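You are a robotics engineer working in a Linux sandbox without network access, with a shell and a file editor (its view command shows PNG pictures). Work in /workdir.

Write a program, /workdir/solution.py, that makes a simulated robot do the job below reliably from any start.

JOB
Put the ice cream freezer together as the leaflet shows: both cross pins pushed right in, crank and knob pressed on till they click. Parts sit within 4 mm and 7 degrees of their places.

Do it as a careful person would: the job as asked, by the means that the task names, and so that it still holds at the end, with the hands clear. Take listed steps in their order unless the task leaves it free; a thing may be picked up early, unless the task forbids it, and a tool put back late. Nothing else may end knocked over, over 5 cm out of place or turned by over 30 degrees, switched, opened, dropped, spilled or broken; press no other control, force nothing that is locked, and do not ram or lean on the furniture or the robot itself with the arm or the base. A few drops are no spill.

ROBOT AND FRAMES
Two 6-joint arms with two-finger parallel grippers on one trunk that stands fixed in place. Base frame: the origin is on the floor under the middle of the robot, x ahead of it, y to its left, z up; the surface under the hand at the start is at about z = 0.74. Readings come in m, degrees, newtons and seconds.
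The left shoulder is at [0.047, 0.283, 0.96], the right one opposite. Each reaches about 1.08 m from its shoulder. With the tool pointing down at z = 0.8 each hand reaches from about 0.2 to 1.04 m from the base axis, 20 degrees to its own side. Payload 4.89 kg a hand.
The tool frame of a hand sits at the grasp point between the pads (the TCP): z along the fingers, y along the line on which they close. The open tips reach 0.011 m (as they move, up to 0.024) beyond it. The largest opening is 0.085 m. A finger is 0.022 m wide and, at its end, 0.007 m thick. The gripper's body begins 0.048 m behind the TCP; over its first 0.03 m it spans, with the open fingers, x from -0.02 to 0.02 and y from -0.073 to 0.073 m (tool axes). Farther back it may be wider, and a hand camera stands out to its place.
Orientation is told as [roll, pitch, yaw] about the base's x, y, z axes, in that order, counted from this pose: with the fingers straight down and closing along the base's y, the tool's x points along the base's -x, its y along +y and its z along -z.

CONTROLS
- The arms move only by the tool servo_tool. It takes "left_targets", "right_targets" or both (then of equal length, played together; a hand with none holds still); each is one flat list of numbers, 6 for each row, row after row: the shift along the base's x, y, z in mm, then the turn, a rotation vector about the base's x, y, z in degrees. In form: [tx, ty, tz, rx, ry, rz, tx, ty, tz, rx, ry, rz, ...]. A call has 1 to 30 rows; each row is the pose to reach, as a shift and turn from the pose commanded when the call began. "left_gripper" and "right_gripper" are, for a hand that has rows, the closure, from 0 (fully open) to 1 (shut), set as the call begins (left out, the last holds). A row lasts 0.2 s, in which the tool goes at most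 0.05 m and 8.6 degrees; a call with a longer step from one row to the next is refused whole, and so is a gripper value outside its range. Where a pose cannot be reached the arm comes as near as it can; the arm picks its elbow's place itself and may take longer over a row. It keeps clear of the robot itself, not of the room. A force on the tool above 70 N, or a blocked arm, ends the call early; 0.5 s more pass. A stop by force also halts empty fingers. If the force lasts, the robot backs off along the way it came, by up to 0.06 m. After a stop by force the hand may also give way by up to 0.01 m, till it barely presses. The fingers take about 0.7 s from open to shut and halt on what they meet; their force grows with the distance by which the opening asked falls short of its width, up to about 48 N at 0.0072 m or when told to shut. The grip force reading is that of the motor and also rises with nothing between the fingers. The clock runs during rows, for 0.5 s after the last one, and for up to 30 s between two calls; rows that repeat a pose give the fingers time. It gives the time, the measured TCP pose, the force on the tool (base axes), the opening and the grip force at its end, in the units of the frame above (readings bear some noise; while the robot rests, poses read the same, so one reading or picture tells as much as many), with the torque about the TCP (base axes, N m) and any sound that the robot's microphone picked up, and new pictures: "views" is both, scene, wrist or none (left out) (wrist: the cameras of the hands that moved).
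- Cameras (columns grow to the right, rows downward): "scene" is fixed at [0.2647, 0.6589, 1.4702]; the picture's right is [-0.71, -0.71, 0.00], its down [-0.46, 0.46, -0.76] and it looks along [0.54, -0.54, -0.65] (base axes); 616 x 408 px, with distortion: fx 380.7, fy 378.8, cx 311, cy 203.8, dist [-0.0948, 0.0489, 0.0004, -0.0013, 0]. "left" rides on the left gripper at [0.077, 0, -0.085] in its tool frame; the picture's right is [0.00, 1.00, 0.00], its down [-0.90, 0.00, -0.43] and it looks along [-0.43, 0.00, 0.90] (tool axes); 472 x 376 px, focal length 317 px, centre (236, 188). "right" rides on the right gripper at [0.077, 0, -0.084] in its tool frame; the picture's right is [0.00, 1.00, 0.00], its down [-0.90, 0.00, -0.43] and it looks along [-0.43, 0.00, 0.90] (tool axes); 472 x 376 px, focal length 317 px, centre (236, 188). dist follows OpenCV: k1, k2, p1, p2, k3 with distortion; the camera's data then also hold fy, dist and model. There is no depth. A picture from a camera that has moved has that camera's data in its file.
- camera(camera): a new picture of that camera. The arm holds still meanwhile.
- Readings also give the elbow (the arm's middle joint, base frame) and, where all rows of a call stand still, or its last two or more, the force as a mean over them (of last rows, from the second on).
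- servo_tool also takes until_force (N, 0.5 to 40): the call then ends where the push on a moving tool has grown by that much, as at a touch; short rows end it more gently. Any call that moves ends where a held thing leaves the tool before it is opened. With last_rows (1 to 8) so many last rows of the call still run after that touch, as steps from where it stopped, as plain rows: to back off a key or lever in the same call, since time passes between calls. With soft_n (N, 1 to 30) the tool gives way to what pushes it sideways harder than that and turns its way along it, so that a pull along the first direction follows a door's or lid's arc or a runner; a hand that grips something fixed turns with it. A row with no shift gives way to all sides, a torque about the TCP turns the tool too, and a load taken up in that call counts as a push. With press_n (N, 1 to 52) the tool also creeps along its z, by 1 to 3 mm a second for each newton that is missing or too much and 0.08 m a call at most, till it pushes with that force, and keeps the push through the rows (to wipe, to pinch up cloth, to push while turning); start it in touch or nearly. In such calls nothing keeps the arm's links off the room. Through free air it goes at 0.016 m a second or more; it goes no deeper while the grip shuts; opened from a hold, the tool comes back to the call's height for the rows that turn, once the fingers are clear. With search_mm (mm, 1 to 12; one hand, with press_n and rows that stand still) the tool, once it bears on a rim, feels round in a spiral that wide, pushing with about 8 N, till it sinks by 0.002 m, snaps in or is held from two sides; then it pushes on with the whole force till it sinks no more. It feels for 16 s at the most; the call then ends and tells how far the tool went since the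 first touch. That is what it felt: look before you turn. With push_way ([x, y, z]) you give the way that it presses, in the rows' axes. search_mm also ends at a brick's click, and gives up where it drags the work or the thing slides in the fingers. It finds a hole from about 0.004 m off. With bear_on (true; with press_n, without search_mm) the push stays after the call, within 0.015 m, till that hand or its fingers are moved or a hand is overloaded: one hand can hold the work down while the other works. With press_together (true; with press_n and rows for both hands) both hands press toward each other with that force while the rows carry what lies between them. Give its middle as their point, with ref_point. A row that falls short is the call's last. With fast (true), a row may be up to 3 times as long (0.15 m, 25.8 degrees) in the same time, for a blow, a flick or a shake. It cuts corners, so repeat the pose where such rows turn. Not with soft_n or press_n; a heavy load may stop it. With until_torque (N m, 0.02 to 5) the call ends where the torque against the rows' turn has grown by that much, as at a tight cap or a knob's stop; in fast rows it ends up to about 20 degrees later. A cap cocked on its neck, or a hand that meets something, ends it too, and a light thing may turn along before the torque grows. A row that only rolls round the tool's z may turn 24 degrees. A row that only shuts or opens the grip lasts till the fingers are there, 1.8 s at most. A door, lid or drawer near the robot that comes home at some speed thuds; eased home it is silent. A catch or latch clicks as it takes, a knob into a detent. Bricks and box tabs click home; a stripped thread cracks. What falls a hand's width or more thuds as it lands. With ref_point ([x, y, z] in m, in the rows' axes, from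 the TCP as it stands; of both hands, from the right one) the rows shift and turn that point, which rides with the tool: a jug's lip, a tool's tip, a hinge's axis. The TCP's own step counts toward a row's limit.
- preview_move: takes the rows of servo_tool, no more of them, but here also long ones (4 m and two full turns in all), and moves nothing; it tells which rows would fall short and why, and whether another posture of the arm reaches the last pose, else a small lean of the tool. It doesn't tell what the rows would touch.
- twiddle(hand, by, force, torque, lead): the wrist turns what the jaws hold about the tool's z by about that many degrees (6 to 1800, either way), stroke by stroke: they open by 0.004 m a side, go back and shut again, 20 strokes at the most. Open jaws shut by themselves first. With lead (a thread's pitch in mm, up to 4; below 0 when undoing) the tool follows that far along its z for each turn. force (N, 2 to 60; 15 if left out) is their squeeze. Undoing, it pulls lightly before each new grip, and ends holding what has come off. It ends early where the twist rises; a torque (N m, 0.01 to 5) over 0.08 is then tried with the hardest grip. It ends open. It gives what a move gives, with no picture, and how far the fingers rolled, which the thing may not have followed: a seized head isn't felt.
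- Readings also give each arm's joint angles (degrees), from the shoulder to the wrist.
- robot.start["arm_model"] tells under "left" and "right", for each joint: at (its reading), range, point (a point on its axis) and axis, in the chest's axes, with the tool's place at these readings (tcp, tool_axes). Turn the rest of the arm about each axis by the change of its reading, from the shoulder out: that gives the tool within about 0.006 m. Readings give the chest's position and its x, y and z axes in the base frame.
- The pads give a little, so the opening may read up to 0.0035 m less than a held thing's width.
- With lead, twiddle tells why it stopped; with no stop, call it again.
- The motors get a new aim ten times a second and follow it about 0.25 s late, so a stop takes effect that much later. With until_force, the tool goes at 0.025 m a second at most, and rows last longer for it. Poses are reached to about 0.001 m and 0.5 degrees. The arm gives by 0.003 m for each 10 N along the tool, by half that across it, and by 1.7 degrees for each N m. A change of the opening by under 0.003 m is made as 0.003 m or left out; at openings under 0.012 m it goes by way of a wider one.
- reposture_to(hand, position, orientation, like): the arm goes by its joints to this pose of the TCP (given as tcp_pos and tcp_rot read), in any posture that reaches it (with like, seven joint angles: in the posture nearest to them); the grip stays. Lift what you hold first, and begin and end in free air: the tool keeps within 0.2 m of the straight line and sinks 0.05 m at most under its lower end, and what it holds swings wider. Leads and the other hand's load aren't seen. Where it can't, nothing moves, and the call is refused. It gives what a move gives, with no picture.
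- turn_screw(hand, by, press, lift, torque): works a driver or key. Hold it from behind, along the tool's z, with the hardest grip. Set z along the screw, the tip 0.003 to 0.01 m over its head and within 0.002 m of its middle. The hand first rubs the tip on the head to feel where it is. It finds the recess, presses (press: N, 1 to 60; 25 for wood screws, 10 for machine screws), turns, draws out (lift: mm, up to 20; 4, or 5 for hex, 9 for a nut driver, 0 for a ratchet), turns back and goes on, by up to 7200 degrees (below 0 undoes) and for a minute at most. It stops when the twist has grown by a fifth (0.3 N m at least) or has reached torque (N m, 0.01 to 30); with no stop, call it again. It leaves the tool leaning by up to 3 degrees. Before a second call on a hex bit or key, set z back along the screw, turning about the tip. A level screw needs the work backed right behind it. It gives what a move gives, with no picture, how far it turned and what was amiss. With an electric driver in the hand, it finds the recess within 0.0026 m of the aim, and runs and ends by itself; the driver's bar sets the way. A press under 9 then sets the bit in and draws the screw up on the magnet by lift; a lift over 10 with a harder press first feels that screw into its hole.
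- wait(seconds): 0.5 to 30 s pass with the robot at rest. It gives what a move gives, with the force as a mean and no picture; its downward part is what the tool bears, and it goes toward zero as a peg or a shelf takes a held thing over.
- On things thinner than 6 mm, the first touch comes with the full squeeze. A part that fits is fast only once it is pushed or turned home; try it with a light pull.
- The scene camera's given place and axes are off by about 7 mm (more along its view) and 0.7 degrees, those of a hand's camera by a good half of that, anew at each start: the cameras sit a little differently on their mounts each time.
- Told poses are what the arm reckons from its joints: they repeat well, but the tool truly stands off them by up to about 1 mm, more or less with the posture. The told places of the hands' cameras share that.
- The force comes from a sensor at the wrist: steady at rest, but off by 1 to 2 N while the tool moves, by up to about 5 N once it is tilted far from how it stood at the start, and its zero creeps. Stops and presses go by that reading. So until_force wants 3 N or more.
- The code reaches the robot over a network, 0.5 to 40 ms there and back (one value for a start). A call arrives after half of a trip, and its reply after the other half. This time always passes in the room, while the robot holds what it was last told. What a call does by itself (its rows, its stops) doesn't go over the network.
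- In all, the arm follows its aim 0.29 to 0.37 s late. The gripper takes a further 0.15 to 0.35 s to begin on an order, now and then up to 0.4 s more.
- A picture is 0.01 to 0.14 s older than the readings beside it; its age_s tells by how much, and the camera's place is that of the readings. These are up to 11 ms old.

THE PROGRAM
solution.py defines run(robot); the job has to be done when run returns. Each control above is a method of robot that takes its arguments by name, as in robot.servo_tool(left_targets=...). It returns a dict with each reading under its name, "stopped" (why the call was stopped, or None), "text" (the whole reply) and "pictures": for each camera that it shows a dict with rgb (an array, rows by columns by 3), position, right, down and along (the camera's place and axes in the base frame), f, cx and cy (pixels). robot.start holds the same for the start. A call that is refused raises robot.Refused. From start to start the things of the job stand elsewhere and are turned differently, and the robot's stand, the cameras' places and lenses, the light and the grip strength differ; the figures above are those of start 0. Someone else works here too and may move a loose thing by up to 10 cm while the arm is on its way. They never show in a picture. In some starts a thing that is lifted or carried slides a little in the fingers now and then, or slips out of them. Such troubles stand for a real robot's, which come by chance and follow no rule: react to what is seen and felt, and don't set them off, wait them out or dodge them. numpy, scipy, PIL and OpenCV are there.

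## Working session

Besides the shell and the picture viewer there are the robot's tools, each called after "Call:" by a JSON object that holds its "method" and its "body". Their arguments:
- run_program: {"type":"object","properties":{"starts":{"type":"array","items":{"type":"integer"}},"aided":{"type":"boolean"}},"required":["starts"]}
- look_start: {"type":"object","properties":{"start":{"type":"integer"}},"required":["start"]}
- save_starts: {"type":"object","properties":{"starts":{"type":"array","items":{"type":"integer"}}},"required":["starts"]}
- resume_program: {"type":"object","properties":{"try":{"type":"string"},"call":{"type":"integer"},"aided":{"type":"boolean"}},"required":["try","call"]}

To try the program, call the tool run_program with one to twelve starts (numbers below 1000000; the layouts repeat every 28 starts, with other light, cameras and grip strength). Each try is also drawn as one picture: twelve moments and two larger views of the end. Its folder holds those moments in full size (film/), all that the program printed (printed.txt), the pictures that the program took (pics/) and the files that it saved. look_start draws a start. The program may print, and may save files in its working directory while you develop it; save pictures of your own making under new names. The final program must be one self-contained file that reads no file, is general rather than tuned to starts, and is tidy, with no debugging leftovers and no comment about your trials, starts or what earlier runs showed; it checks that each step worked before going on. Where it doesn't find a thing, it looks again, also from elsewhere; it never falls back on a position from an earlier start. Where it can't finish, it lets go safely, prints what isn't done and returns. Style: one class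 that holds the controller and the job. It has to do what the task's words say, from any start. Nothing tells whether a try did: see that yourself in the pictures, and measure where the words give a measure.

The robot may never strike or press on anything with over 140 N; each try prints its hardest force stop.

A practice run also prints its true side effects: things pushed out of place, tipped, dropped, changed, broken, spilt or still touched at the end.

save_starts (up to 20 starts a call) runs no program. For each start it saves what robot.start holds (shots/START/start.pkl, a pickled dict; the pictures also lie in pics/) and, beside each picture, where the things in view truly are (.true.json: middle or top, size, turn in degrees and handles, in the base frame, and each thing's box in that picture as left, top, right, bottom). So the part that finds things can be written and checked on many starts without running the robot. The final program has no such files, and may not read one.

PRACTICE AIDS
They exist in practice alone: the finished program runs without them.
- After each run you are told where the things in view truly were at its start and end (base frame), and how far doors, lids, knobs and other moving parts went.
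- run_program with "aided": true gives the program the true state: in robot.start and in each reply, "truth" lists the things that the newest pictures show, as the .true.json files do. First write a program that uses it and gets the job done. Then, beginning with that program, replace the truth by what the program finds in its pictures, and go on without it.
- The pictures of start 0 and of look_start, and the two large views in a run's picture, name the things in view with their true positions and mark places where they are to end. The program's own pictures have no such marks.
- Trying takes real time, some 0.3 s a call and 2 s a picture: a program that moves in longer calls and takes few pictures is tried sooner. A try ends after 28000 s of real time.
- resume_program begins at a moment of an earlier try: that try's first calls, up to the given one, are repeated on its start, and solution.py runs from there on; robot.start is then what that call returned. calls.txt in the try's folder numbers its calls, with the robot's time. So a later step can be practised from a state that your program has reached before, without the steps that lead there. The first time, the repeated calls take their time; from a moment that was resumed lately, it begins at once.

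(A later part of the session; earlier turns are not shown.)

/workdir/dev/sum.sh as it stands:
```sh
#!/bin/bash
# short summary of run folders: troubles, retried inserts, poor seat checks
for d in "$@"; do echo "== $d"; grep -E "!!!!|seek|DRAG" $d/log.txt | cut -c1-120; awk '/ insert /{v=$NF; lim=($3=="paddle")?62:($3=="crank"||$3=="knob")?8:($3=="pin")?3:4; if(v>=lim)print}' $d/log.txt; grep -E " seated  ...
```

```bash
cd /workdir && dev/sum.sh runs/029_* ; echo; cut -c1-200 runs/029_start50/log.txt | tail -60; echo ======; cut -c1-200 runs/029_start58/log.txt | tail -50
```

```text
== runs/029_start50
79 !!!! RuntimeError('the dasher slipped out')
91 seek dasher 0.82 <1049 109 776 lean81 yaw-121>
99 seek dasher 0.71 <1048 109 776 lean81 yaw-121>
107 seek dasher 0.69 <1048 109 776 lean81 yaw-121>
115 seek dasher 0.72 <1048 109 776 lean81 yaw-121>
123 seek dasher 0.70 <1048 109 776 lean81 yaw-121>
131 seek dasher 0.70 <1048 109 776 lean81 yaw-121>
139 seek dasher 0.70 <1048 109 776 lean81 yaw-121>
147 seek dasher 0.69 <1048 109 776 lean81 yaw-121>
155 seek dasher 0.69 <1048 109 776 lean81 yaw-121>
163 seek dasher 0.71 <1048 109 776 lean81 yaw-121>
171 seek dasher 0.71 <1048 109 776 lean81 yaw-121>
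179 seek dasher 0.70 <1048 109 776 lean81 yaw-121>
187 seek dasher 0.69 <1047 109 776 lean81 yaw-121>
195 seek dasher 0.71 <1048 109 776 lean81 yaw-121>
== runs/029_start51
70 seek can 0.83 <643 178 740 lean0 yaw180>
217 !!!! RuntimeError('the pin 1 slipped out')
228 seek pin 1 0.89 <731 -250 748 lean90 yaw-11>
286 !!!! RuntimeError('the crank slipped out')
290 seek crank 0.73 <708 -304 753 lean90 yaw-106>
== runs/029_start52
200 insert pin 1 35.49
205 insert pin 1 39.06
210 insert pin 1 36.67
215 insert pin 1 35.11
== runs/029_start53
229 !!!! RuntimeError('the pin 1 slipped out')
240 seek pin 1 0.82 <676 -330 760 lean0 yaw173>
249 seek pin 1 0.88 <649 -325 748 lean90 yaw80>
306 !!!! RuntimeError('the pin 2 slipped out')
310 seek pin 2 0.91 <679 -146 748 lean90 yaw-175>
370 !!!! RuntimeError('the crank slipped out')
374 seek crank 0.69 <852 -251 753 lean90 yaw32>
268 insert pin 1 36.56
273 insert pin 1 34.32
278 insert pin 1 36.42
283 insert pin 1 34.39
332 insert pin 2 35.07
337 insert pin 2 34.41
342 insert pin 2 35.39
347 insert pin 2 35.21
== runs/029_start54
162 !!!! RuntimeError('the lid slipped out')
167 seek lid 0.90 <790 338 740 lean0 yaw180>
282 !!!! RuntimeError('the crank slipped out')
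293 seek crank 0.80 <766 -334 740 lean0 yaw138>
269 pressed pin 2 0.11 False
== runs/029_start55
183 !!!! RuntimeError('the fingers missed the frame')
194 seek frame 0.88 <834 -453 739 lean0 yaw-81>
== runs/029_start56
58 !!!! RuntimeError('the dasher slipped out')
270 !!!! RuntimeError('the fingers missed the pin 2')
281 seek pin 2 0.43 <612 -34 748 lean90 yaw-167>
304 seek pin 2 0.83 <616 -33 748 lean90 yaw-167>
337 seek crank 0.47 <843 -274 740 lean0 yaw-78>
344 seek crank 0.48 <842 -275 740 lean0 yaw-78>
351 seek crank 0.47 <843 -274 740 lean0 yaw-78>
361 seek crank 0.48 <843 -274 740 lean0 yaw-78>
368 seek crank 0.47 <843 -274 740 lean0 yaw-78>
381 !!!! RuntimeError('the crank slipped out')
393 seek crank 0.72 <830 -294 753 lean90 yaw-63>
422 !!!! RuntimeError('the crank slipped out')
433 seek crank 0.76 <629 -282 740 lean0 yaw-129>
447 !!!! RuntimeError('the crank slipped out')
452 seek crank 0.78 <743 -210 740 lean0 yaw64>
528 seated knob 0.93 1.00 4.75 | err [-1.5 -0.6 2.5] y-35 t0 z933
== runs/029_start57
217 !!!! RuntimeError('the pin 2 slipped out')
229 seek pin 2 0.87 <749 -184 748 lean90 yaw165>
296 !!!! RuntimeError('the crank slipped out')
301 seek crank 0.73 <779 -133 753 lean90 yaw-128>
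== runs/029_start58
71 seek can 0.35 <482 339 779 lean89 yaw-91>
94 seek can 0.43 <1300 -68 779 lean90 yaw1>
117 seek can 0.35 <1303 379 779 lean90 yaw0>
117 !!!! LookupError('the can is nowhere in sight')

   [143] l12 p4 p 1040.9 152.3 806.5 r 0 -45 -30 F -1 -0 -1 w0.0 T-0.09 -0.18 0.18  
   [144] l3  p 1040.8 152.1 835.8 r 0 -45 -30 F -1 -0 -2 w0.0  
   [145] l9 g0.00 p 906.8 110.5 979.8 r 0 -30 -0 F -0 -1 -1 w85.3  
   [146] l2 u12 g0.00 p 907.4 109.8 920.2 r 0 -30 -0 F -1 -1 -1 w85.3  
147 seek dasher 0.69 <1048 109 776 lean81 yaw-121>
   [148] l7 g1.00 p 1045.2 112.3 979.9 r -0 -45 -30 F -1 -0 -1 w0.0  
   [149] l3 u12 g1.00 p 1044.8 112.3 854.5 r -0 -45 -30 F -1 -0 -1 w0.0  
   [150] l3 u3 p 1044.6 112.6 832.8 r -0 -45 -30 F -1 -1 -1 w0.0  
   [151] l11 p4 p 1040.4 152.4 809.7 r -0 -45 -30 F -1 -1 -1 w0.0 T-0.05 -0.18 0.24  
   [152] l3  p 1040.2 152.2 839.3 r -0 -45 -30 F -1 -1 -2 w0.0  
   [153] l9 g0.00 p 907.2 108.8 980.3 r 0 -30 -0 F -0 -1 -1 w84.8  
   [154] l2 u12 g0.00 p 907.2 109.6 920.4 r 0 -30 -0 F -0 -1 -1 w84.8  
155 seek dasher 0.69 <1048 109 776 lean81 yaw-121>
   [156] l7 g1.00 p 1044.9 112.4 979.6 r -0 -45 -30 F -1 -0 -2 w0.0  
   [157] l3 u12 g1.00 p 1044.8 111.9 853.9 r 0 -45 -30 F -1 -1 -1 w0.0  
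   [158] l3 u3 p 1044.9 112.5 831.9 r 0 -45 -30 F -1 -0 -1 w0.0  
   [159] l12 p4 p 1039.7 152.1 805.9 r 0 -45 -30 F -2 -1 -1 w0.0 T-0.09 -0.24 0.23  
   [160] l3  p 1039.7 152.1 836.0 r 0 -45 -30 F -1 -1 -2 w0.0  
   [161] l9 g0.00 p 907.8 109.7 980.4 r 0 -30 -0 F -1 -1 -1 w85.3  
   [162] l2 u12 g0.00 p 907.7 109.6 921.0 r 0 -30 0 F -1 -1 -1 w85.3  
163 seek dasher 0.71 <1048 109 776 lean81 yaw-121>
   [164] l7 g1.00 p 1044.8 112.3 979.8 r 0 -45 -30 F -1 -1 -2 w0.0  
   [165] l3 u12 g1.00 p 1044.7 112.4 855.0 r 0 -45 -30 F -1 -1 -1 w0.0  
   [166] l3 u3 p 1044.4 112.1 832.5 r 0 -45 -30 F -1 -0 -1 w0.0  
   [167] l12 p4 p 1041.9 152.5 806.5 r 0 -45 -30 F -1 -0 -1 w0.0 T-0.09 -0.15 0.21  
   [168] l3  p 1041.9 152.8 836.5 r 0 -45 -30 F -1 -1 -1 w0.0  
   [169] l9 g0.00 p 908.6 109.7 980.0 r 0 -30 0 F -1 -1 -1 w85.3  
   [170] l2 u12 g0.00 p 908.9 109.7 920.8 r 0 -30 0 F -1 -1 -1 w85.3  
171 seek dasher 0.71 <1048 109 776 lean81 yaw-121>
   [172] l7 g1.00 p 1045.4 112.8 980.0 r -0 -45 -30 F -1 -0 -1 w0.0  
   [173] l3 u12 g1.00 p 1044.7 112.0 854.3 r 0 -45 -30 F -1 -1 -1 w0.0  
   [174] l3 u3 p 1044.4 112.1 832.9 r 0 -45 -30 F -1 -0 -1 w0.0  
   [175] l11 p4 p 1040.3 152.1 809.2 r 0 -45 -30 F -1 -0 -1 w0.0 T-0.10 -0.17 0.20  
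   [176] l3  p 1040.1 151.9 838.9 r 0 -45 -30 F -1 -0 -2 w0.0  
   [177] l9 g0.00 p 907.5 110.2 980.0 r -0 -30 0 F -0 -1 -2 w85.3  
   [178] l2 u12 g0.00 p 907.6 109.5 920.2 r -0 -30 0 F -0 -1 -1 w85.3  
179 seek dasher 0.70 <1048 109 776 lean81 yaw-121>
   [180] l7 g1.00 p 1045.0 112.6 979.7 r -0 -45 -30 F -1 -0 -1 w0.0  
   [181] l3 u12 g1.00 p 1044.8 112.2 854.2 r -0 -45 -30 F -1 -1 -1 w0.0  
   [182] l3 u3 p 1044.8 112.4 832.5 r -0 -45 -30 F -1 -0 -1 w0.0  
   [183] l12 p4 p 1040.8 152.2 807.8 r -0 -45 -30 F -1 -1 -1 w0.0 T-0.06 -0.15 0.24  
   [184] l3  p 1040.8 152.2 837.4 r -0 -45 -30 F -1 -0 -2 w0.0  
   [185] l9 g0.00 p 906.8 109.9 979.7 r 0 -30 -0 F 0 -1 -1 w85.3  
   [186] l2 u12 g0.00 p 907.1 109.4 920.5 r 0 -30 -0 F -0 -1 -1 w85.3  
187 seek dasher 0.69 <1047 109 776 lean81 yaw-121>
   [188] l7 g1.00 p 1044.2 111.9 980.6 r 0 -45 -31 F -1 -1 -1 w0.0  
   [189] l3 u12 g1.00 p 1044.3 112.3 854.4 r 0 -45 -30 F -1 -0 -1 w0.0  
   [190] l3 u3 p 1044.3 112.3 832.7 r 0 -45 -30 F -1 -0 -1 w0.0  
   [191] l12 p4 p 1041.6 152.7 806.9 r 0 -45 -30 F -1 -1 -1 w0.0 T-0.08 -0.14 0.21  
   [192] l3  p 1041.5 152.5 836.1 r 0 -45 -30 F -0 -1 -2 w0.0  
   [193] l9 g0.00 p 908.1 110.2 979.7 r -0 -30 0 F -0 -1 -1 w85.3  
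   [194] l2 u12 g0.00 p 908.3 109.8 920.1 r -0 -30 0 F -1 -1 -1 w85.3  
195 seek dasher 0.71 <1048 109 776 lean81 yaw-121>
   [196] l7 g1.00 p 1045.1 112.5 979.8 r 0 -45 -30 F -1 -0 -1 w0.0  
   [197] l3 u12 g1.00 p 1044.8 112.1 854.4 r 0 -45 -30 F -1 -0 -1 w0.0  
   [198] l3 u3 p 1044.6 111.9 832.0 r 0 -45 -30 F -1 -0 -1 w0.0  
   [199] l12 p4 p 1040.6 151.9 806.7 r 0 -45 -30 F -1 -1 -1 w0.0 T-0.05 -0.16 0.24  
   [200] l3  p 1040.7 151.8 836.7 r 0 -45 -30 F -1 -1 -2 w0.0  
   [201] l4 u12 p 1040.7 151.7 886.8 r 0 -45 -30 F -1 -1 -2 w0.0  
   [202] l24 g0.00 p 419.6 599.7 1119.9 r -1 -0 -0 F 0 -1 -0 w85.3  
======
56 set [-0.1 -0.5 0.3 -0.2 0.5 -0.1]
   [57] l4 g0.53 p 808.1 71.2 869.8 r -6 0 -67 F 1 -0 -1 w39.5  
   [58] l5  p 813.0 73.7 929.6 r -6 0 -67 F 1 -0 -0 w39.5  
59 track tub 0.73 0.56 [1.3 0.3 -0.2 -0.2 0.1 0.3] | err [0.6 0.7 -0.2] y-90 t0 z740
59 site [0.73 0.04] []
   [60] l13 g0.00 p 541.8 40.9 980.8 r 0 -25 0 F 0 1 -1 w85.1  
   [61] l1 u12 g0.00 p 541.6 40.7 950.4 r 0 -25 0 F -0 1 -2 w85.1  
62 label 0.44
62 ===== install can call 62 cpu 47.53
62 plan can 0 -0.27 left <730 510 844 lean0 yaw14> <732 41 858 lean0 yaw-45>
   [63] l15 g0.00 p 730.5 510.5 1002.9 r 0 0 14 F 0 0 -0 w85.1  
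64 track can 0.95 1.00 [0.0 0.0 0.1 -0.0 -0.0 0.1] | err [0.2 0.2 -0.2] y22 t0 z740
   [65] l1 g0.00 p 730.5 510.3 1003.1 r 0 0 14 F 1 0 -0 w85.1  
   [66] l3 u12 g0.00 p 730.4 510.1 903.8 r 0 0 14 F 0 0 -0 w85.1  
67 track can 0.04 1.00 [-2.0 1.8 0.2 -0.0 0.1 1.6] | err [-51.8 43.2 -0.2] y24 t0 z740
   [68] l7 g0.00 p 632.8 464.9 1007.4 r -0 -0 25 F 1 0 -0 w85.1  
   [70] l12 g0.00 p 661.6 592.3 1006.9 r 0 -0 -50 F 1 1 -0 w85.1  
71 seek can 0.35 <482 339 779 lean89 yaw-91>
71 track can 0.05 1.98 [1.5 -2.8 0.3 0.0 0.1 0.3] | err [-74.8 63.2 -0.2] y21 t0 z740
   [72] l11 g0.00 p 599.6 450.6 1079.9 r 0 -10 0 F -0 0 -1 w85.1  
   [74] l5 g0.00 p 579.7 270.2 1080.7 r 0 -15 -20 F 0 1 -2 w85.1  
   [75] l1 u12 g0.00 p 579.9 270.1 1040.3 r 0 -15 -20 F -0 0 0 w85.1  
   [77] l7 g0.00 p 600.0 79.9 1080.0 r 0 -10 0 F -0 1 0 w85.1  
   [79] l13 g0.00 p 759.7 20.2 1049.6 r 0 0 70 F 1 0 0 w85.1  
   [81] l22 g0.00 p 780.1 450.3 1049.9 r -0 0 -75 F 1 -0 -0 w85.1  
   [83] l14 g0.00 p 420.1 600.1 1119.8 r 0 0 0 F 1 0 -0 w85.1  
   [84] r8 g0.00 p 599.5 -449.7 1079.7 r 0 -10 -0 F 0 0 -0 w85.1  
   [86] r5 g0.00 p 579.9 -270.0 1080.2 r -0 -15 20 F -1 -0 0 w85.1  
   [87] r1 u12 g0.00 p 579.9 -269.7 1040.0 r 0 -15 20 F -0 0 0 w85.1  
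   [89] r7 g0.00 p 599.7 -79.9 1079.2 r -0 -10 -0 F -0 -0 -0 w85.1  
   [91] r13 g0.00 p 759.8 -19.8 1050.1 r -0 0 -70 F -0 -0 -0 w85.1  
   [93] r22 g0.00 p 779.6 -450.1 1049.7 r 0 0 75 F 0 1 0 w85.1  
94 seek can 0.43 <1300 -68 779 lean90 yaw1>
   [95] r19 g0.00 p 700.0 -350.3 1099.6 r 0 -10 -30 F -1 0 -0 w85.1  
   [97] r13 g0.00 p 750.4 -100.2 1080.4 r 0 -5 40 F -0 -0 1 w85.1  
   [99] r11 g0.00 p 550.6 -0.1 1119.9 r 0 -15 -20 F 0 1 -0 w85.1  
   [101] r14 g0.00 p 799.8 -300.1 1119.6 r -0 0 -110 F 1 1 0 w85.1  
   [102] r2 u12 g0.00 p 799.8 -300.2 1040.3 r -0 0 -110 F 0 0 0 w85.1  
   [104] r25 g0.00 p 649.9 -600.4 1100.4 r 0 -5 40 F 0 1 0 w85.1  
   [106] r8 g0.00 p 420.0 -599.6 1119.6 r -0 -0 -0 F 1 0 1 w85.1  
   [107] l11 g0.00 p 699.7 349.8 1100.0 r -0 -10 30 F 0 0 1 w85.1  
   [109] l13 g0.00 p 749.7 99.9 1080.3 r 0 -5 -40 F 1 1 0 w85.1  
   [111] l11 g0.00 p 550.5 0.1 1119.8 r -0 -15 20 F 1 0 -0 w85.1  
   [113] l14 g0.00 p 800.5 300.0 1120.2 r -0 0 110 F 0 1 1 w85.1  
   [114] l2 u12 g0.00 p 800.5 300.1 1040.2 r -0 0 110 F 2 -0 0 w85.1  
   [116] l25 g0.00 p 649.6 600.1 1100.1 r -0 -5 -40 F 1 -0 0 w85.1  
117 seek can 0.35 <1303 379 779 lean90 yaw0>
117 !!!! LookupError('the can is nowhere in sight')
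   [118] l4 u12 p 649.6 600.2 1149.6 r -0 -5 -40 F 0 0 -1 w85.1  
   [119] l8 g0.00 p 419.3 599.9 1120.3 r 0 0 0 F 0 -0 0 w85.1  
```

View /workdir/runs/029_start58/film.png

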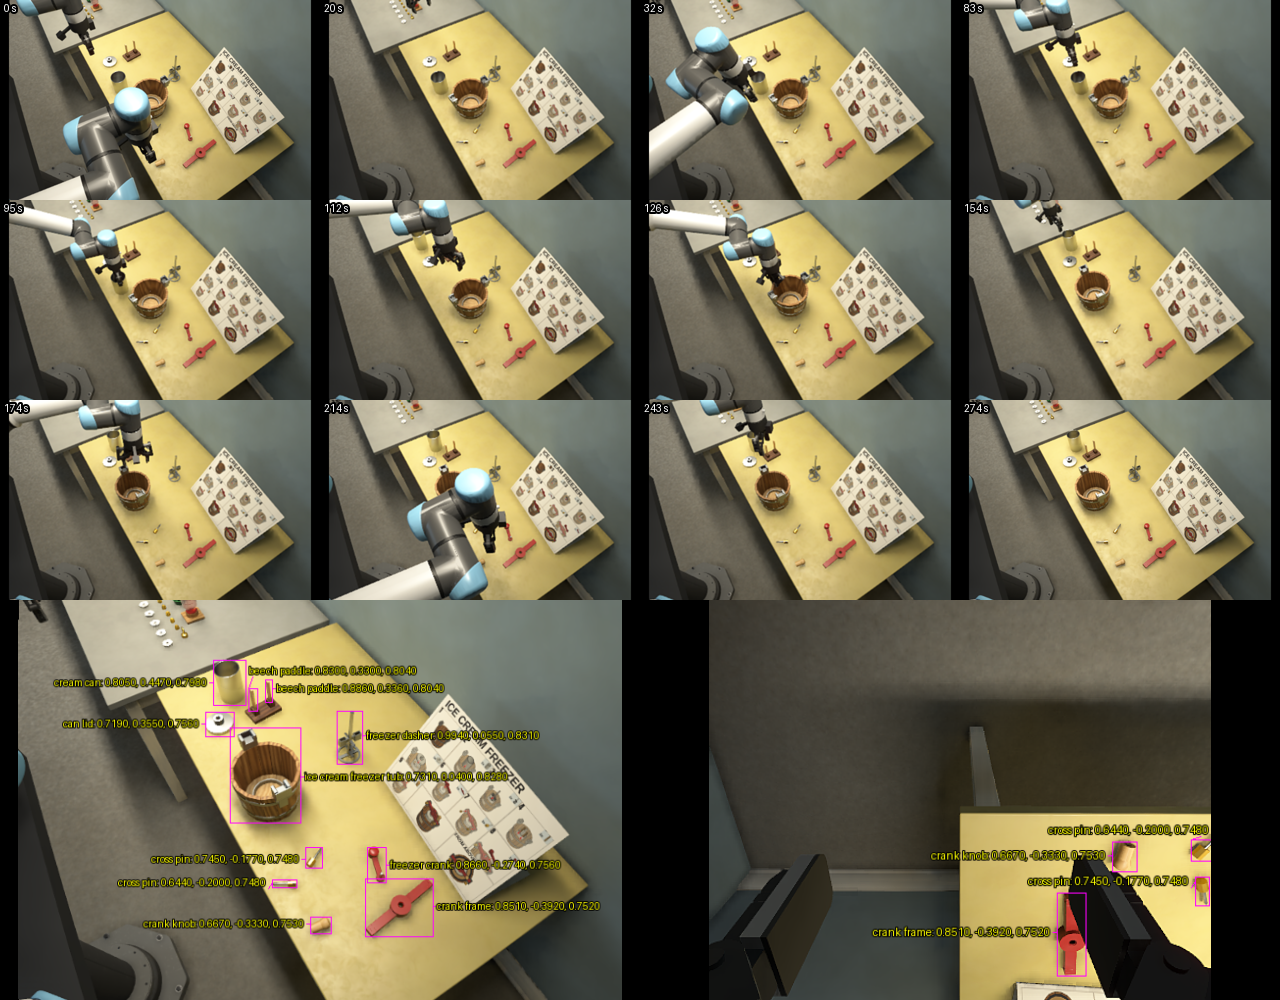

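View /workdir/runs/029_start50/film.png

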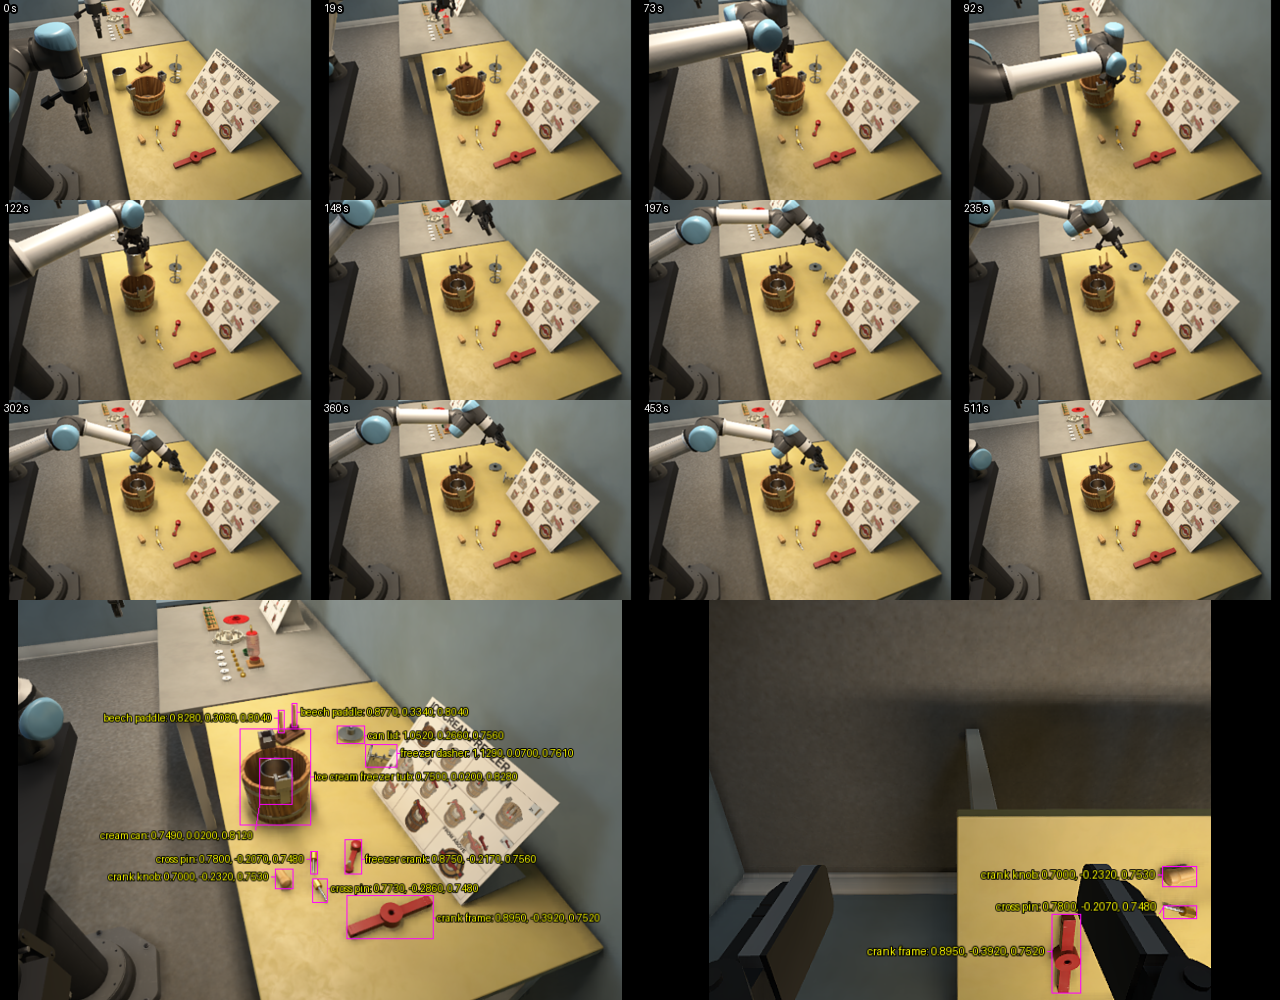

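```bash
cd /workdir && cat src/c_vision.py
```

```text
# ---------------------------------------------------------------- vision

ORIENTATIONS = 8
ON_TABLE = np.array([30, 30, 0.4, 0.3, 0.3, 30])


def blur(image, sigma):
    return cv2.GaussianBlur(image, (0, 0), sigma)


def ramp(value, none, full):
    return np.clip((value - none) / (full - none), 0, 1)


def colour_maps(rgb):
    """For each material, how like it each pixel is; last, how like the table."""
    smooth = blur(rgb, 0.8)
    red, green, blue = np.log(smooth + 12).transpose(2, 0, 1)
    warm, cold = red - green, blue - green
    yellow = (abs(warm - 0.08) < 0.12) & (cold < -0.28) & (cold > -0.9) & (smooth[..., 1] > 60)
    table_warm, table_cold = (np.median(warm[yellow]), np.median(cold[yellow])) if yellow.mean() > 0.02 else (0.09, -0.6)
    warm, tint = warm - table_warm, cold / table_cold
    maps = np.zeros((BLACK + 2, *warm.shape), np.float16)
    maps[RED] = ramp(warm, 0.4, 0.6) * ramp(tint, 0.9, 0.6)
    maps[BRASS] = ramp(tint, 1.3, 1.7) * ramp(warm, 0.0, 0.06) * ramp(warm, 0.5, 0.35)
    maps[BEECH] = np.where(smooth[..., 0] > 248, ramp(tint, 0.85, 0.6) * ramp(tint, 0.0, 0.15),
                           ramp(warm + 0.12 * ramp(tint, 1, 0), 0.06, 0.1) * ramp(warm, 0.45, 0.32)
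                           * ramp(tint, 0.4, 0.6) * ramp(tint, 1.5, 1.2))
    maps[OAK] = ramp(warm, 0.08, 0.16) * ramp(warm, 0.8, 0.6) * ramp(tint, 0.5, 0.7)
    maps[WALNUT] = ramp(warm, 0.08, 0.2) * ramp(warm, 0.7, 0.55) * ramp(tint, 0.9, 0.6)
    maps[GREY] = maps[STEEL] = ramp(tint, 0.6, 0.35) * ramp(warm, 0.15, 0.05)
    maps[PAPER] = maps[GREY] * ramp(smooth[..., 1], 50, 90)
    maps[BLACK] = 1
    maps[-1] = ramp(abs(warm), 0.12, 0.07) * ramp(abs(tint - 1), 0.45, 0.3)
    return maps


def camera_pose(picture):
    axes = np.stack([picture['right'], picture['down'], picture['along']], 1)
    return pose(picture['position'], Rotation.from_matrix(axes).as_matrix())


def make_view(picture, hand, tool, opening):
    """A hand camera's picture, with what the matching needs."""
    rgb = np.asarray(picture['rgb'], np.float32)
    red, green, blue = np.sqrt(rgb + 8).transpose(2, 0, 1)
    image = np.dstack([blur((red + green + blue) / 1.7, 0.6), blur(2.5 * (red - green), 0.9), blur(blue - green, 0.9)])
    dy, dx = np.gradient(image, axis=(0, 1))
    told = camera_pose(picture)
    floor = max(0.08, 2 * np.median(np.sqrt((dx ** 2 + dy ** 2).sum(2))))
    return SimpleNamespace(hand=hand, tool=tool, opening=opening, told=told, camera=told, image=image, floor=floor,
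                           colours=colour_maps(rgb), focal=picture['f'], free=None, evidence=None, rgb=picture['rgb'],
                           centre=np.array([picture['cx'], picture['cy']]) - 0.5)


def mount(view, correction):
    """Applies a camera's mounting correction and masks the fingers."""
    view.camera = view.told @ correction
    fingers = np.zeros(view.image.shape[:2], np.uint8)
    for x, y, z, at in hand_boxes(round(view.opening * 1000))[:12]:
        paint(fingers, view, box(BLACK, x, y, z, at)[0], view.tool)
    view.free = cv2.dilate(fingers, np.ones((9, 9), np.uint8)) == 0
    view.free[[0, 1, -2, -1]] = view.free[:, [0, 1, -2, -1]] = False


def project(view, points):
    local = (points - view.camera[:3, 3]) @ view.camera[:3, :3]
    return local[..., :2] / np.maximum(local[..., 2:], 0.004) * view.focal + view.centre


def paint(mask, view, faces, T):
    points = apply(T, faces)
    ahead = ((points - view.camera[:3, 3]) @ view.camera[:3, 2]).max(1) > 0.02
    for polygon in project(view, points[ahead]):
        cv2.fillConvexPoly(mask, polygon.round().astype(np.int32), 1)


def pixel(view, spots):
    """Row and column of each spot; spots outside land on the picture's masked border."""
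    rows, columns = view.free.shape
    return (np.clip(spots[..., 1] + 0.5, 0, rows - 1).astype(int),
            np.clip(spots[..., 0] + 0.5, 0, columns - 1).astype(int))


def unobstructed(view, points, others):
    """Which points are in the picture and behind neither the fingers nor other things."""
    seen = view.free[pixel(view, project(view, points))]
    eye = view.camera[:3, 3]
    for other in others:
        rays, middle = points - eye, apply(other.pose, other.shape.middle) - eye
        nearest = rays * np.clip(rays @ middle / (rays * rays).sum(1), 0, 1)[:, None]
        near = np.flatnonzero(seen & (np.linalg.norm(nearest - middle, axis=1) < other.shape.radius))
        if len(near):
            back = inverse(other.pose)
            seen[near] = ~hidden(other.shape, apply(back, eye), apply(back, points[near]))
    return seen


def samples(view, shape, T, others):
    """The model's edge samples, their outline flags and its surface samples that this view shows."""
    if not view.free[pixel(view, project(view, apply(T, thinned(shape.cloud, 60))))].any():
        return np.zeros(0, int), np.zeros(0, bool), np.zeros(0, int)
    edge, outline, skin = in_sight(shape, apply(inverse(T), view.camera[:3, 3]))
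    seen = unobstructed(view, apply(T, np.vstack([shape.edge[edge], shape.skin[skin]])), others)
    return edge[seen[:len(edge)]], outline[seen[:len(edge)]], skin[seen[len(edge):]]


def measure_edges(view, points, along, reach):
    """Looks across each model edge for a picture edge, up to reach pixels away.

    Returns the edge's normal and length in the picture and the find's offset and strength.
    """
    spots = project(view, points)
    tangent = project(view, points + along) - spots
    length = np.linalg.norm(tangent, axis=1) + 1e-9
    tangent /= length[:, None]
    normal = tangent[:, ::-1] * [1, -1]
    steps = np.arange(-reach - 1, reach + 1.1, 0.5)
    profile = 0
    for aside in (-1.2, 0, 1.2):
        grid = ((spots + tangent * aside)[:, None] + normal[:, None] * steps[:, None]).astype(np.float32)
        profile = profile + cv2.remap(view.image, grid, None, cv2.INTER_LINEAR, borderMode=cv2.BORDER_REPLICATE) / 3
    slope = np.linalg.norm(profile[:, 2:] - profile[:, :-2], axis=2)
    before, peak, after, steps = slope[:, :-2], slope[:, 1:-1], slope[:, 2:], steps[2:-2]
    strength = ramp(peak, view.floor, view.floor + 0.3) * (peak > before) * (peak >= after)
    best = np.arange(len(spots)), (strength * peak ** 0.3 * np.exp(-2 * (steps / reach) ** 2)).argmax(1)
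    bend = np.minimum(before[best] - 2 * peak[best] + after[best], -1e-6)
    return normal, length, steps[best[1]] + np.clip(0.25 * (before[best] - after[best]) / bend, -0.3, 0.3), strength[best]


def edge_equations(view, shape, T, edge, reach):
    """Normal equations for a step of the shape (base axes) and of the camera (own axes)."""
    points = apply(T, shape.edge[edge])
    normal, length, offset, strength = measure_edges(view, points, shape.along[edge] @ T[:3, :3].T, reach)
    local = apply(inverse(view.camera), points)
    pull = view.focal * np.c_[normal, -(normal * local[:, :2]).sum(1) / local[:, 2]] / local[:, 2:]
    world = pull @ view.camera[:3, :3].T
    jacobian = np.hstack([world / 1000, np.radians(np.cross(points - T[:3, 3], world)),
                          -pull / 1000, -np.radians(np.cross(local, pull))])
    weighted = jacobian.T * strength * np.minimum(length, 6) / 3 / (1 + (offset / (0.3 * reach)) ** 2)
    return weighted @ jacobian, weighted @ offset


def fit(shape, T, views, others, spread=ON_TABLE, frame=None, reaches=(6, 4, 2.5), prior=None):
    """Draws a pose onto the pictures' edges.

    spread is how far (mm, degrees) it may stray from the prior, along and about the axes of frame.
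    """
    prior = T if prior is None else prior
    frame = pose(prior[:3, 3]) if frame is None else frame
    lever = np.eye(6)
    lever[:3, 3:] = np.radians(np.cross(np.eye(3), 1000 * (frame[:3, 3] - prior[:3, 3]))).T
    scaled = np.kron(np.eye(2), frame[:3, :3].T) @ lever / np.reshape(spread, (6, 1))
    stiffness = scaled.T @ scaled
    for reach in reaches:
        edges = [samples(view, shape, T, others)[0] for view in views]
        for _ in range(3):
            matrix, vector = stiffness + 0.2 * np.eye(6), stiffness @ difference(prior, T)
            for view, edge in zip(views, edges):
                if len(edge):
                    m, v = edge_equations(view, shape, T, edge, reach)
                    matrix, vector = matrix + m[:6, :6], vector + v[:6]
            T = stepped(T, np.linalg.solve(matrix, vector))
    return T


def coloured(shape, T, skin):
    """Polished steel mirrors the table, except where it faces up."""
    return skin[(shape.skin_material[skin] != STEEL) | (shape.skin_normal[skin] @ T[2, :3] > 0.7)]


def agreement(shape, T, views, others):
    """How well the pictures bear a pose out (0 to 1), and how many whole views of it they amount to."""
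    edges, colours, amount = np.full(2, 1e-6), np.full(2, 1e-6), 0.0
    for view in views:
        edge, outline, skin = samples(view, shape, T, others)
        if len(edge) < 5:
            continue
        share = len(edge) / len(roughly_in_sight(shape, apply(inverse(T), view.camera[:3, 3]))[0])
        _, length, offset, strength = measure_edges(view, apply(T, shape.edge[edge]),
                                                    shape.along[edge] @ T[:3, :3].T, 3)
        weight = length * np.where(outline, 1, 0.4)
        edges += weight @ (np.minimum(1, 3 * strength) * ramp(abs(offset), 2.2, 0.8)), weight.sum()
        skin = coloured(shape, T, skin)
        if len(skin):
            spots = pixel(view, project(view, apply(T, shape.skin[skin])))
            colours += weight.sum() * np.array([view.colours[(shape.skin_material[skin], *spots)].mean(), 1])
        amount += share
    return edges[0] / edges[1] * (0.5 + 0.5 * min(1, 1.3 * colours[0] / colours[1])) * (amount > 0), amount


def evidence_maps(view):
    """Per pixel, the vote for an edge of each direction and for each material."""
    if view.evidence is None:
        dy, dx = np.gradient(view.image, axis=(0, 1))
        power = (dx ** 2 + dy ** 2).sum(2) + 1e-9
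        twist = ((dx + 1j * dy) ** 2).sum(2) / power
        strength = ramp(np.sqrt(power), view.floor, view.floor + 0.25)
        votes = []
        for k in range(ORIENTATIONS):
            aligned = ramp((twist * np.exp(-2j * np.pi * k / ORIENTATIONS)).real, 0.4, 0.9)
            votes.append(blur(cv2.dilate((aligned * strength).astype(np.float32), np.ones((3, 3), np.uint8)), 1.2))
        votes = np.array(votes) - 0.6 * np.mean(votes, 0) - 0.2
        view.evidence = (100 * np.concatenate([votes, 0.5 * view.colours[:-1] - 0.25])).round().astype(np.int8)
    return view.evidence


def edge_channels(view, points, along):
    tangent = project(view, points + along) - project(view, points)
    return np.round(np.arctan2(tangent[:, 0], -tangent[:, 1]) / np.pi * ORIENTATIONS).astype(int) % ORIENTATIONS


def template(view, shape, T):
    """Points of the shape, from its anchor, with the evidence map and weight of each."""
    edge, _, skin = roughly_in_sight(shape, apply(inverse(T), view.camera[:3, 3]))
    edge, skin = thinned(edge, 70), thinned(coloured(shape, T, skin), 25)
    direction = edge_channels(view, apply(T, shape.edge[edge]), shape.along[edge] @ T[:3, :3].T)
    points = (np.vstack([shape.edge[edge], shape.skin[skin]]) - shape.anchor) @ T[:3, :3].T
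    weights = np.r_[np.full(len(edge), 1 / max(len(edge), 1)), np.full(len(skin), 1 / max(len(skin), 1))]
    return points, np.r_[direction, ORIENTATIONS + shape.skin_material[skin]], weights


def unexplained(view, others):
    """The part of a picture that shows neither the fingers nor these things."""
    taken = np.zeros(view.free.shape, np.uint8)
    for other in others:
        paint(taken, view, other.shape.faces, other.pose)
    return view.free & (cv2.dilate(taken, np.ones((5, 5), np.uint8)) == 0)


def best_voted(shape, trials, views, masks, count, apart):
    """The likeliest distinct poses; a trial is a rotation with nearby places for the shape's anchor."""
    maps = [evidence_maps(view) * mask for view, mask in zip(views, masks)]
    found = []
    for rotation, places in trials:
        T = pose(-rotation @ shape.anchor, rotation)
        votes = np.zeros(len(places))
        for view, evidence in zip(views, maps):
            if view.free[pixel(view, project(view, places[::7]))].any() or len(views) == 1:
                points, channels, weights = template(view, shape, shifted(T, places.mean(0)))
                votes += evidence[(channels, *pixel(view, project(view, places[:, None] + points)))] @ weights
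        found.append((votes.max(), shifted(T, places[votes.argmax()])))
    best = []
    for _, T in sorted(found, key=lambda f: -f[0]):
        if len(best) < count and all(abs(apply(T, shape.corners) - apply(B, shape.corners)).max() > apart for B in best):
            best.append(T)
    return best


def better_match(shape, T, trials, views, others, spread, frame=None):
    """T, unless the pictures clearly favour one of the trials."""
    score, amount = agreement(shape, T, views, others)
    for guess in best_voted(shape, trials, views, [view.free for view in views], 3, 0.003):
        guess = fit(shape, guess, views, others, spread, frame, (9, 5, 2.5))
        better, seen = agreement(shape, guess, views, others)
        if better > max(score + 0.08, 0.45) and seen > max(0.1, 0.5 * amount):
            T, score = guess, better
    return T


def search(shape, rests, spots, views, others, level=TABLE):
    """The best match, as (agreement, pose), of a shape that rests with its anchor over one of the spots."""
    masks = [unexplained(view, others) for view in views]
    hints = [view.colours[shape.material] if shape.material < GREY else 1 - view.colours[-1] for view in views]
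    around = np.ones((7, 7), np.uint8)
    if shape.radius > 0.12:
        spots, around = spots[(np.round(spots / 0.005) % 2 == 0).all(1)], np.ones((61, 61), np.uint8)
    hints = [cv2.dilate(blur(np.float32(hint * mask), 1), around) - np.float32(0.4 * mask) for hint, mask in zip(hints, masks)]
    trials = []
    for rest in rests:
        places = np.c_[spots, np.full(len(spots), level + apply(rest, shape.anchor)[2])]
        places = places[sum(hint[pixel(view, project(view, places))] for view, hint in zip(views, hints)) > 0.1]
        period = shape.period if abs(rest[2, 2]) > 0.99 else 360
        rotations = [(turn(z=a) @ rest)[:3, :3] for a in np.arange(0, period or 1, np.clip(0.7 / shape.radius, 6, 15))]
        tiles = places[:, :2] // 0.1 @ [1, 100]
        trials += product(rotations, [places[tiles == tile] for tile in np.unique(tiles)])
    results = [(0.0, 0.0, None)]
    for T in best_voted(shape, trials, views, masks, 6, 0.02):
        T = fit(shape, T, views, others)
        score, amount = agreement(shape, T, views, others)
        results.append((score * amount / (amount + 0.15), score, T))
    return max(results, key=lambda r: r[0])[::2]


def rough_mounting(views):
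    """The shift of a camera on its mount that best explains where it sees its own fingers."""
    shifts = np.array(list(product(np.arange(-10, 10.1, 0.7), np.arange(-10, 10.1, 0.7), range(-16, 17, 2)))) / 1000
    votes = np.zeros(len(shifts))
    for view in views:
        pads = pad_edges(view.opening)
        points, along = apply(view.tool, pads.edge[::2]), pads.along[::2] @ view.tool[:3, :3].T
        dark = blur(cv2.dilate(ramp(view.image[..., 0], 15, 11), np.ones((5, 5), np.uint8)), 1.5)
        spots = pixel(view, project(view, points - (shifts @ view.told[:3, :3].T)[:, None]))
        votes += (evidence_maps(view)[(edge_channels(view, points, along), *spots)] * dark[spots]).sum(1)
    return pose(shifts[votes.argmax()])


def calibrate(views, things, mounting, reaches):
    """Refines one camera's mounting from its fingers and from things seen from several sides."""
    poses = [thing.pose for thing in things]
    for reach in reaches:
        for view in views:
            mount(view, mounting)
        edges = [[samples(view, thing.shape, T, [other for other in things if other is not thing])[0]
                  for view in views] for thing, T in zip(things, poses)]
        for _ in range(3):
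            stiffness = np.r_[np.full(3, 5.0), np.full(3, 0.4), np.tile(ON_TABLE, len(things))] ** -2
            matrix = np.diag(stiffness)
            vector = stiffness * np.concatenate([difference(np.eye(4), mounting)] + [
                difference(thing.pose, T) for thing, T in zip(things, poses)])
            for k, view in enumerate(views):
                view.camera = view.told @ mounting
                m, v = edge_equations(view, pad_edges(view.opening), view.tool, slice(None), reach)
                matrix[:6, :6] += m[6:, 6:]
                vector[:6] += v[6:]
                for i, (thing, T) in enumerate(zip(things, poses)):
                    if len(edges[i][k]):
                        m, v = edge_equations(view, thing.shape, T, edges[i][k], reach)
                        rows = np.r_[6 * i + 6:6 * i + 12, :6]
                        matrix[np.ix_(rows, rows)] += m
                        vector[rows] += v
            steps = np.linalg.solve(matrix, vector).reshape(-1, 6)
            mounting = mounting @ stepped(np.eye(4), steps[0])
            poses = [stepped(T, step) for T, step in zip(poses, steps[1:])]
    return mounting
```

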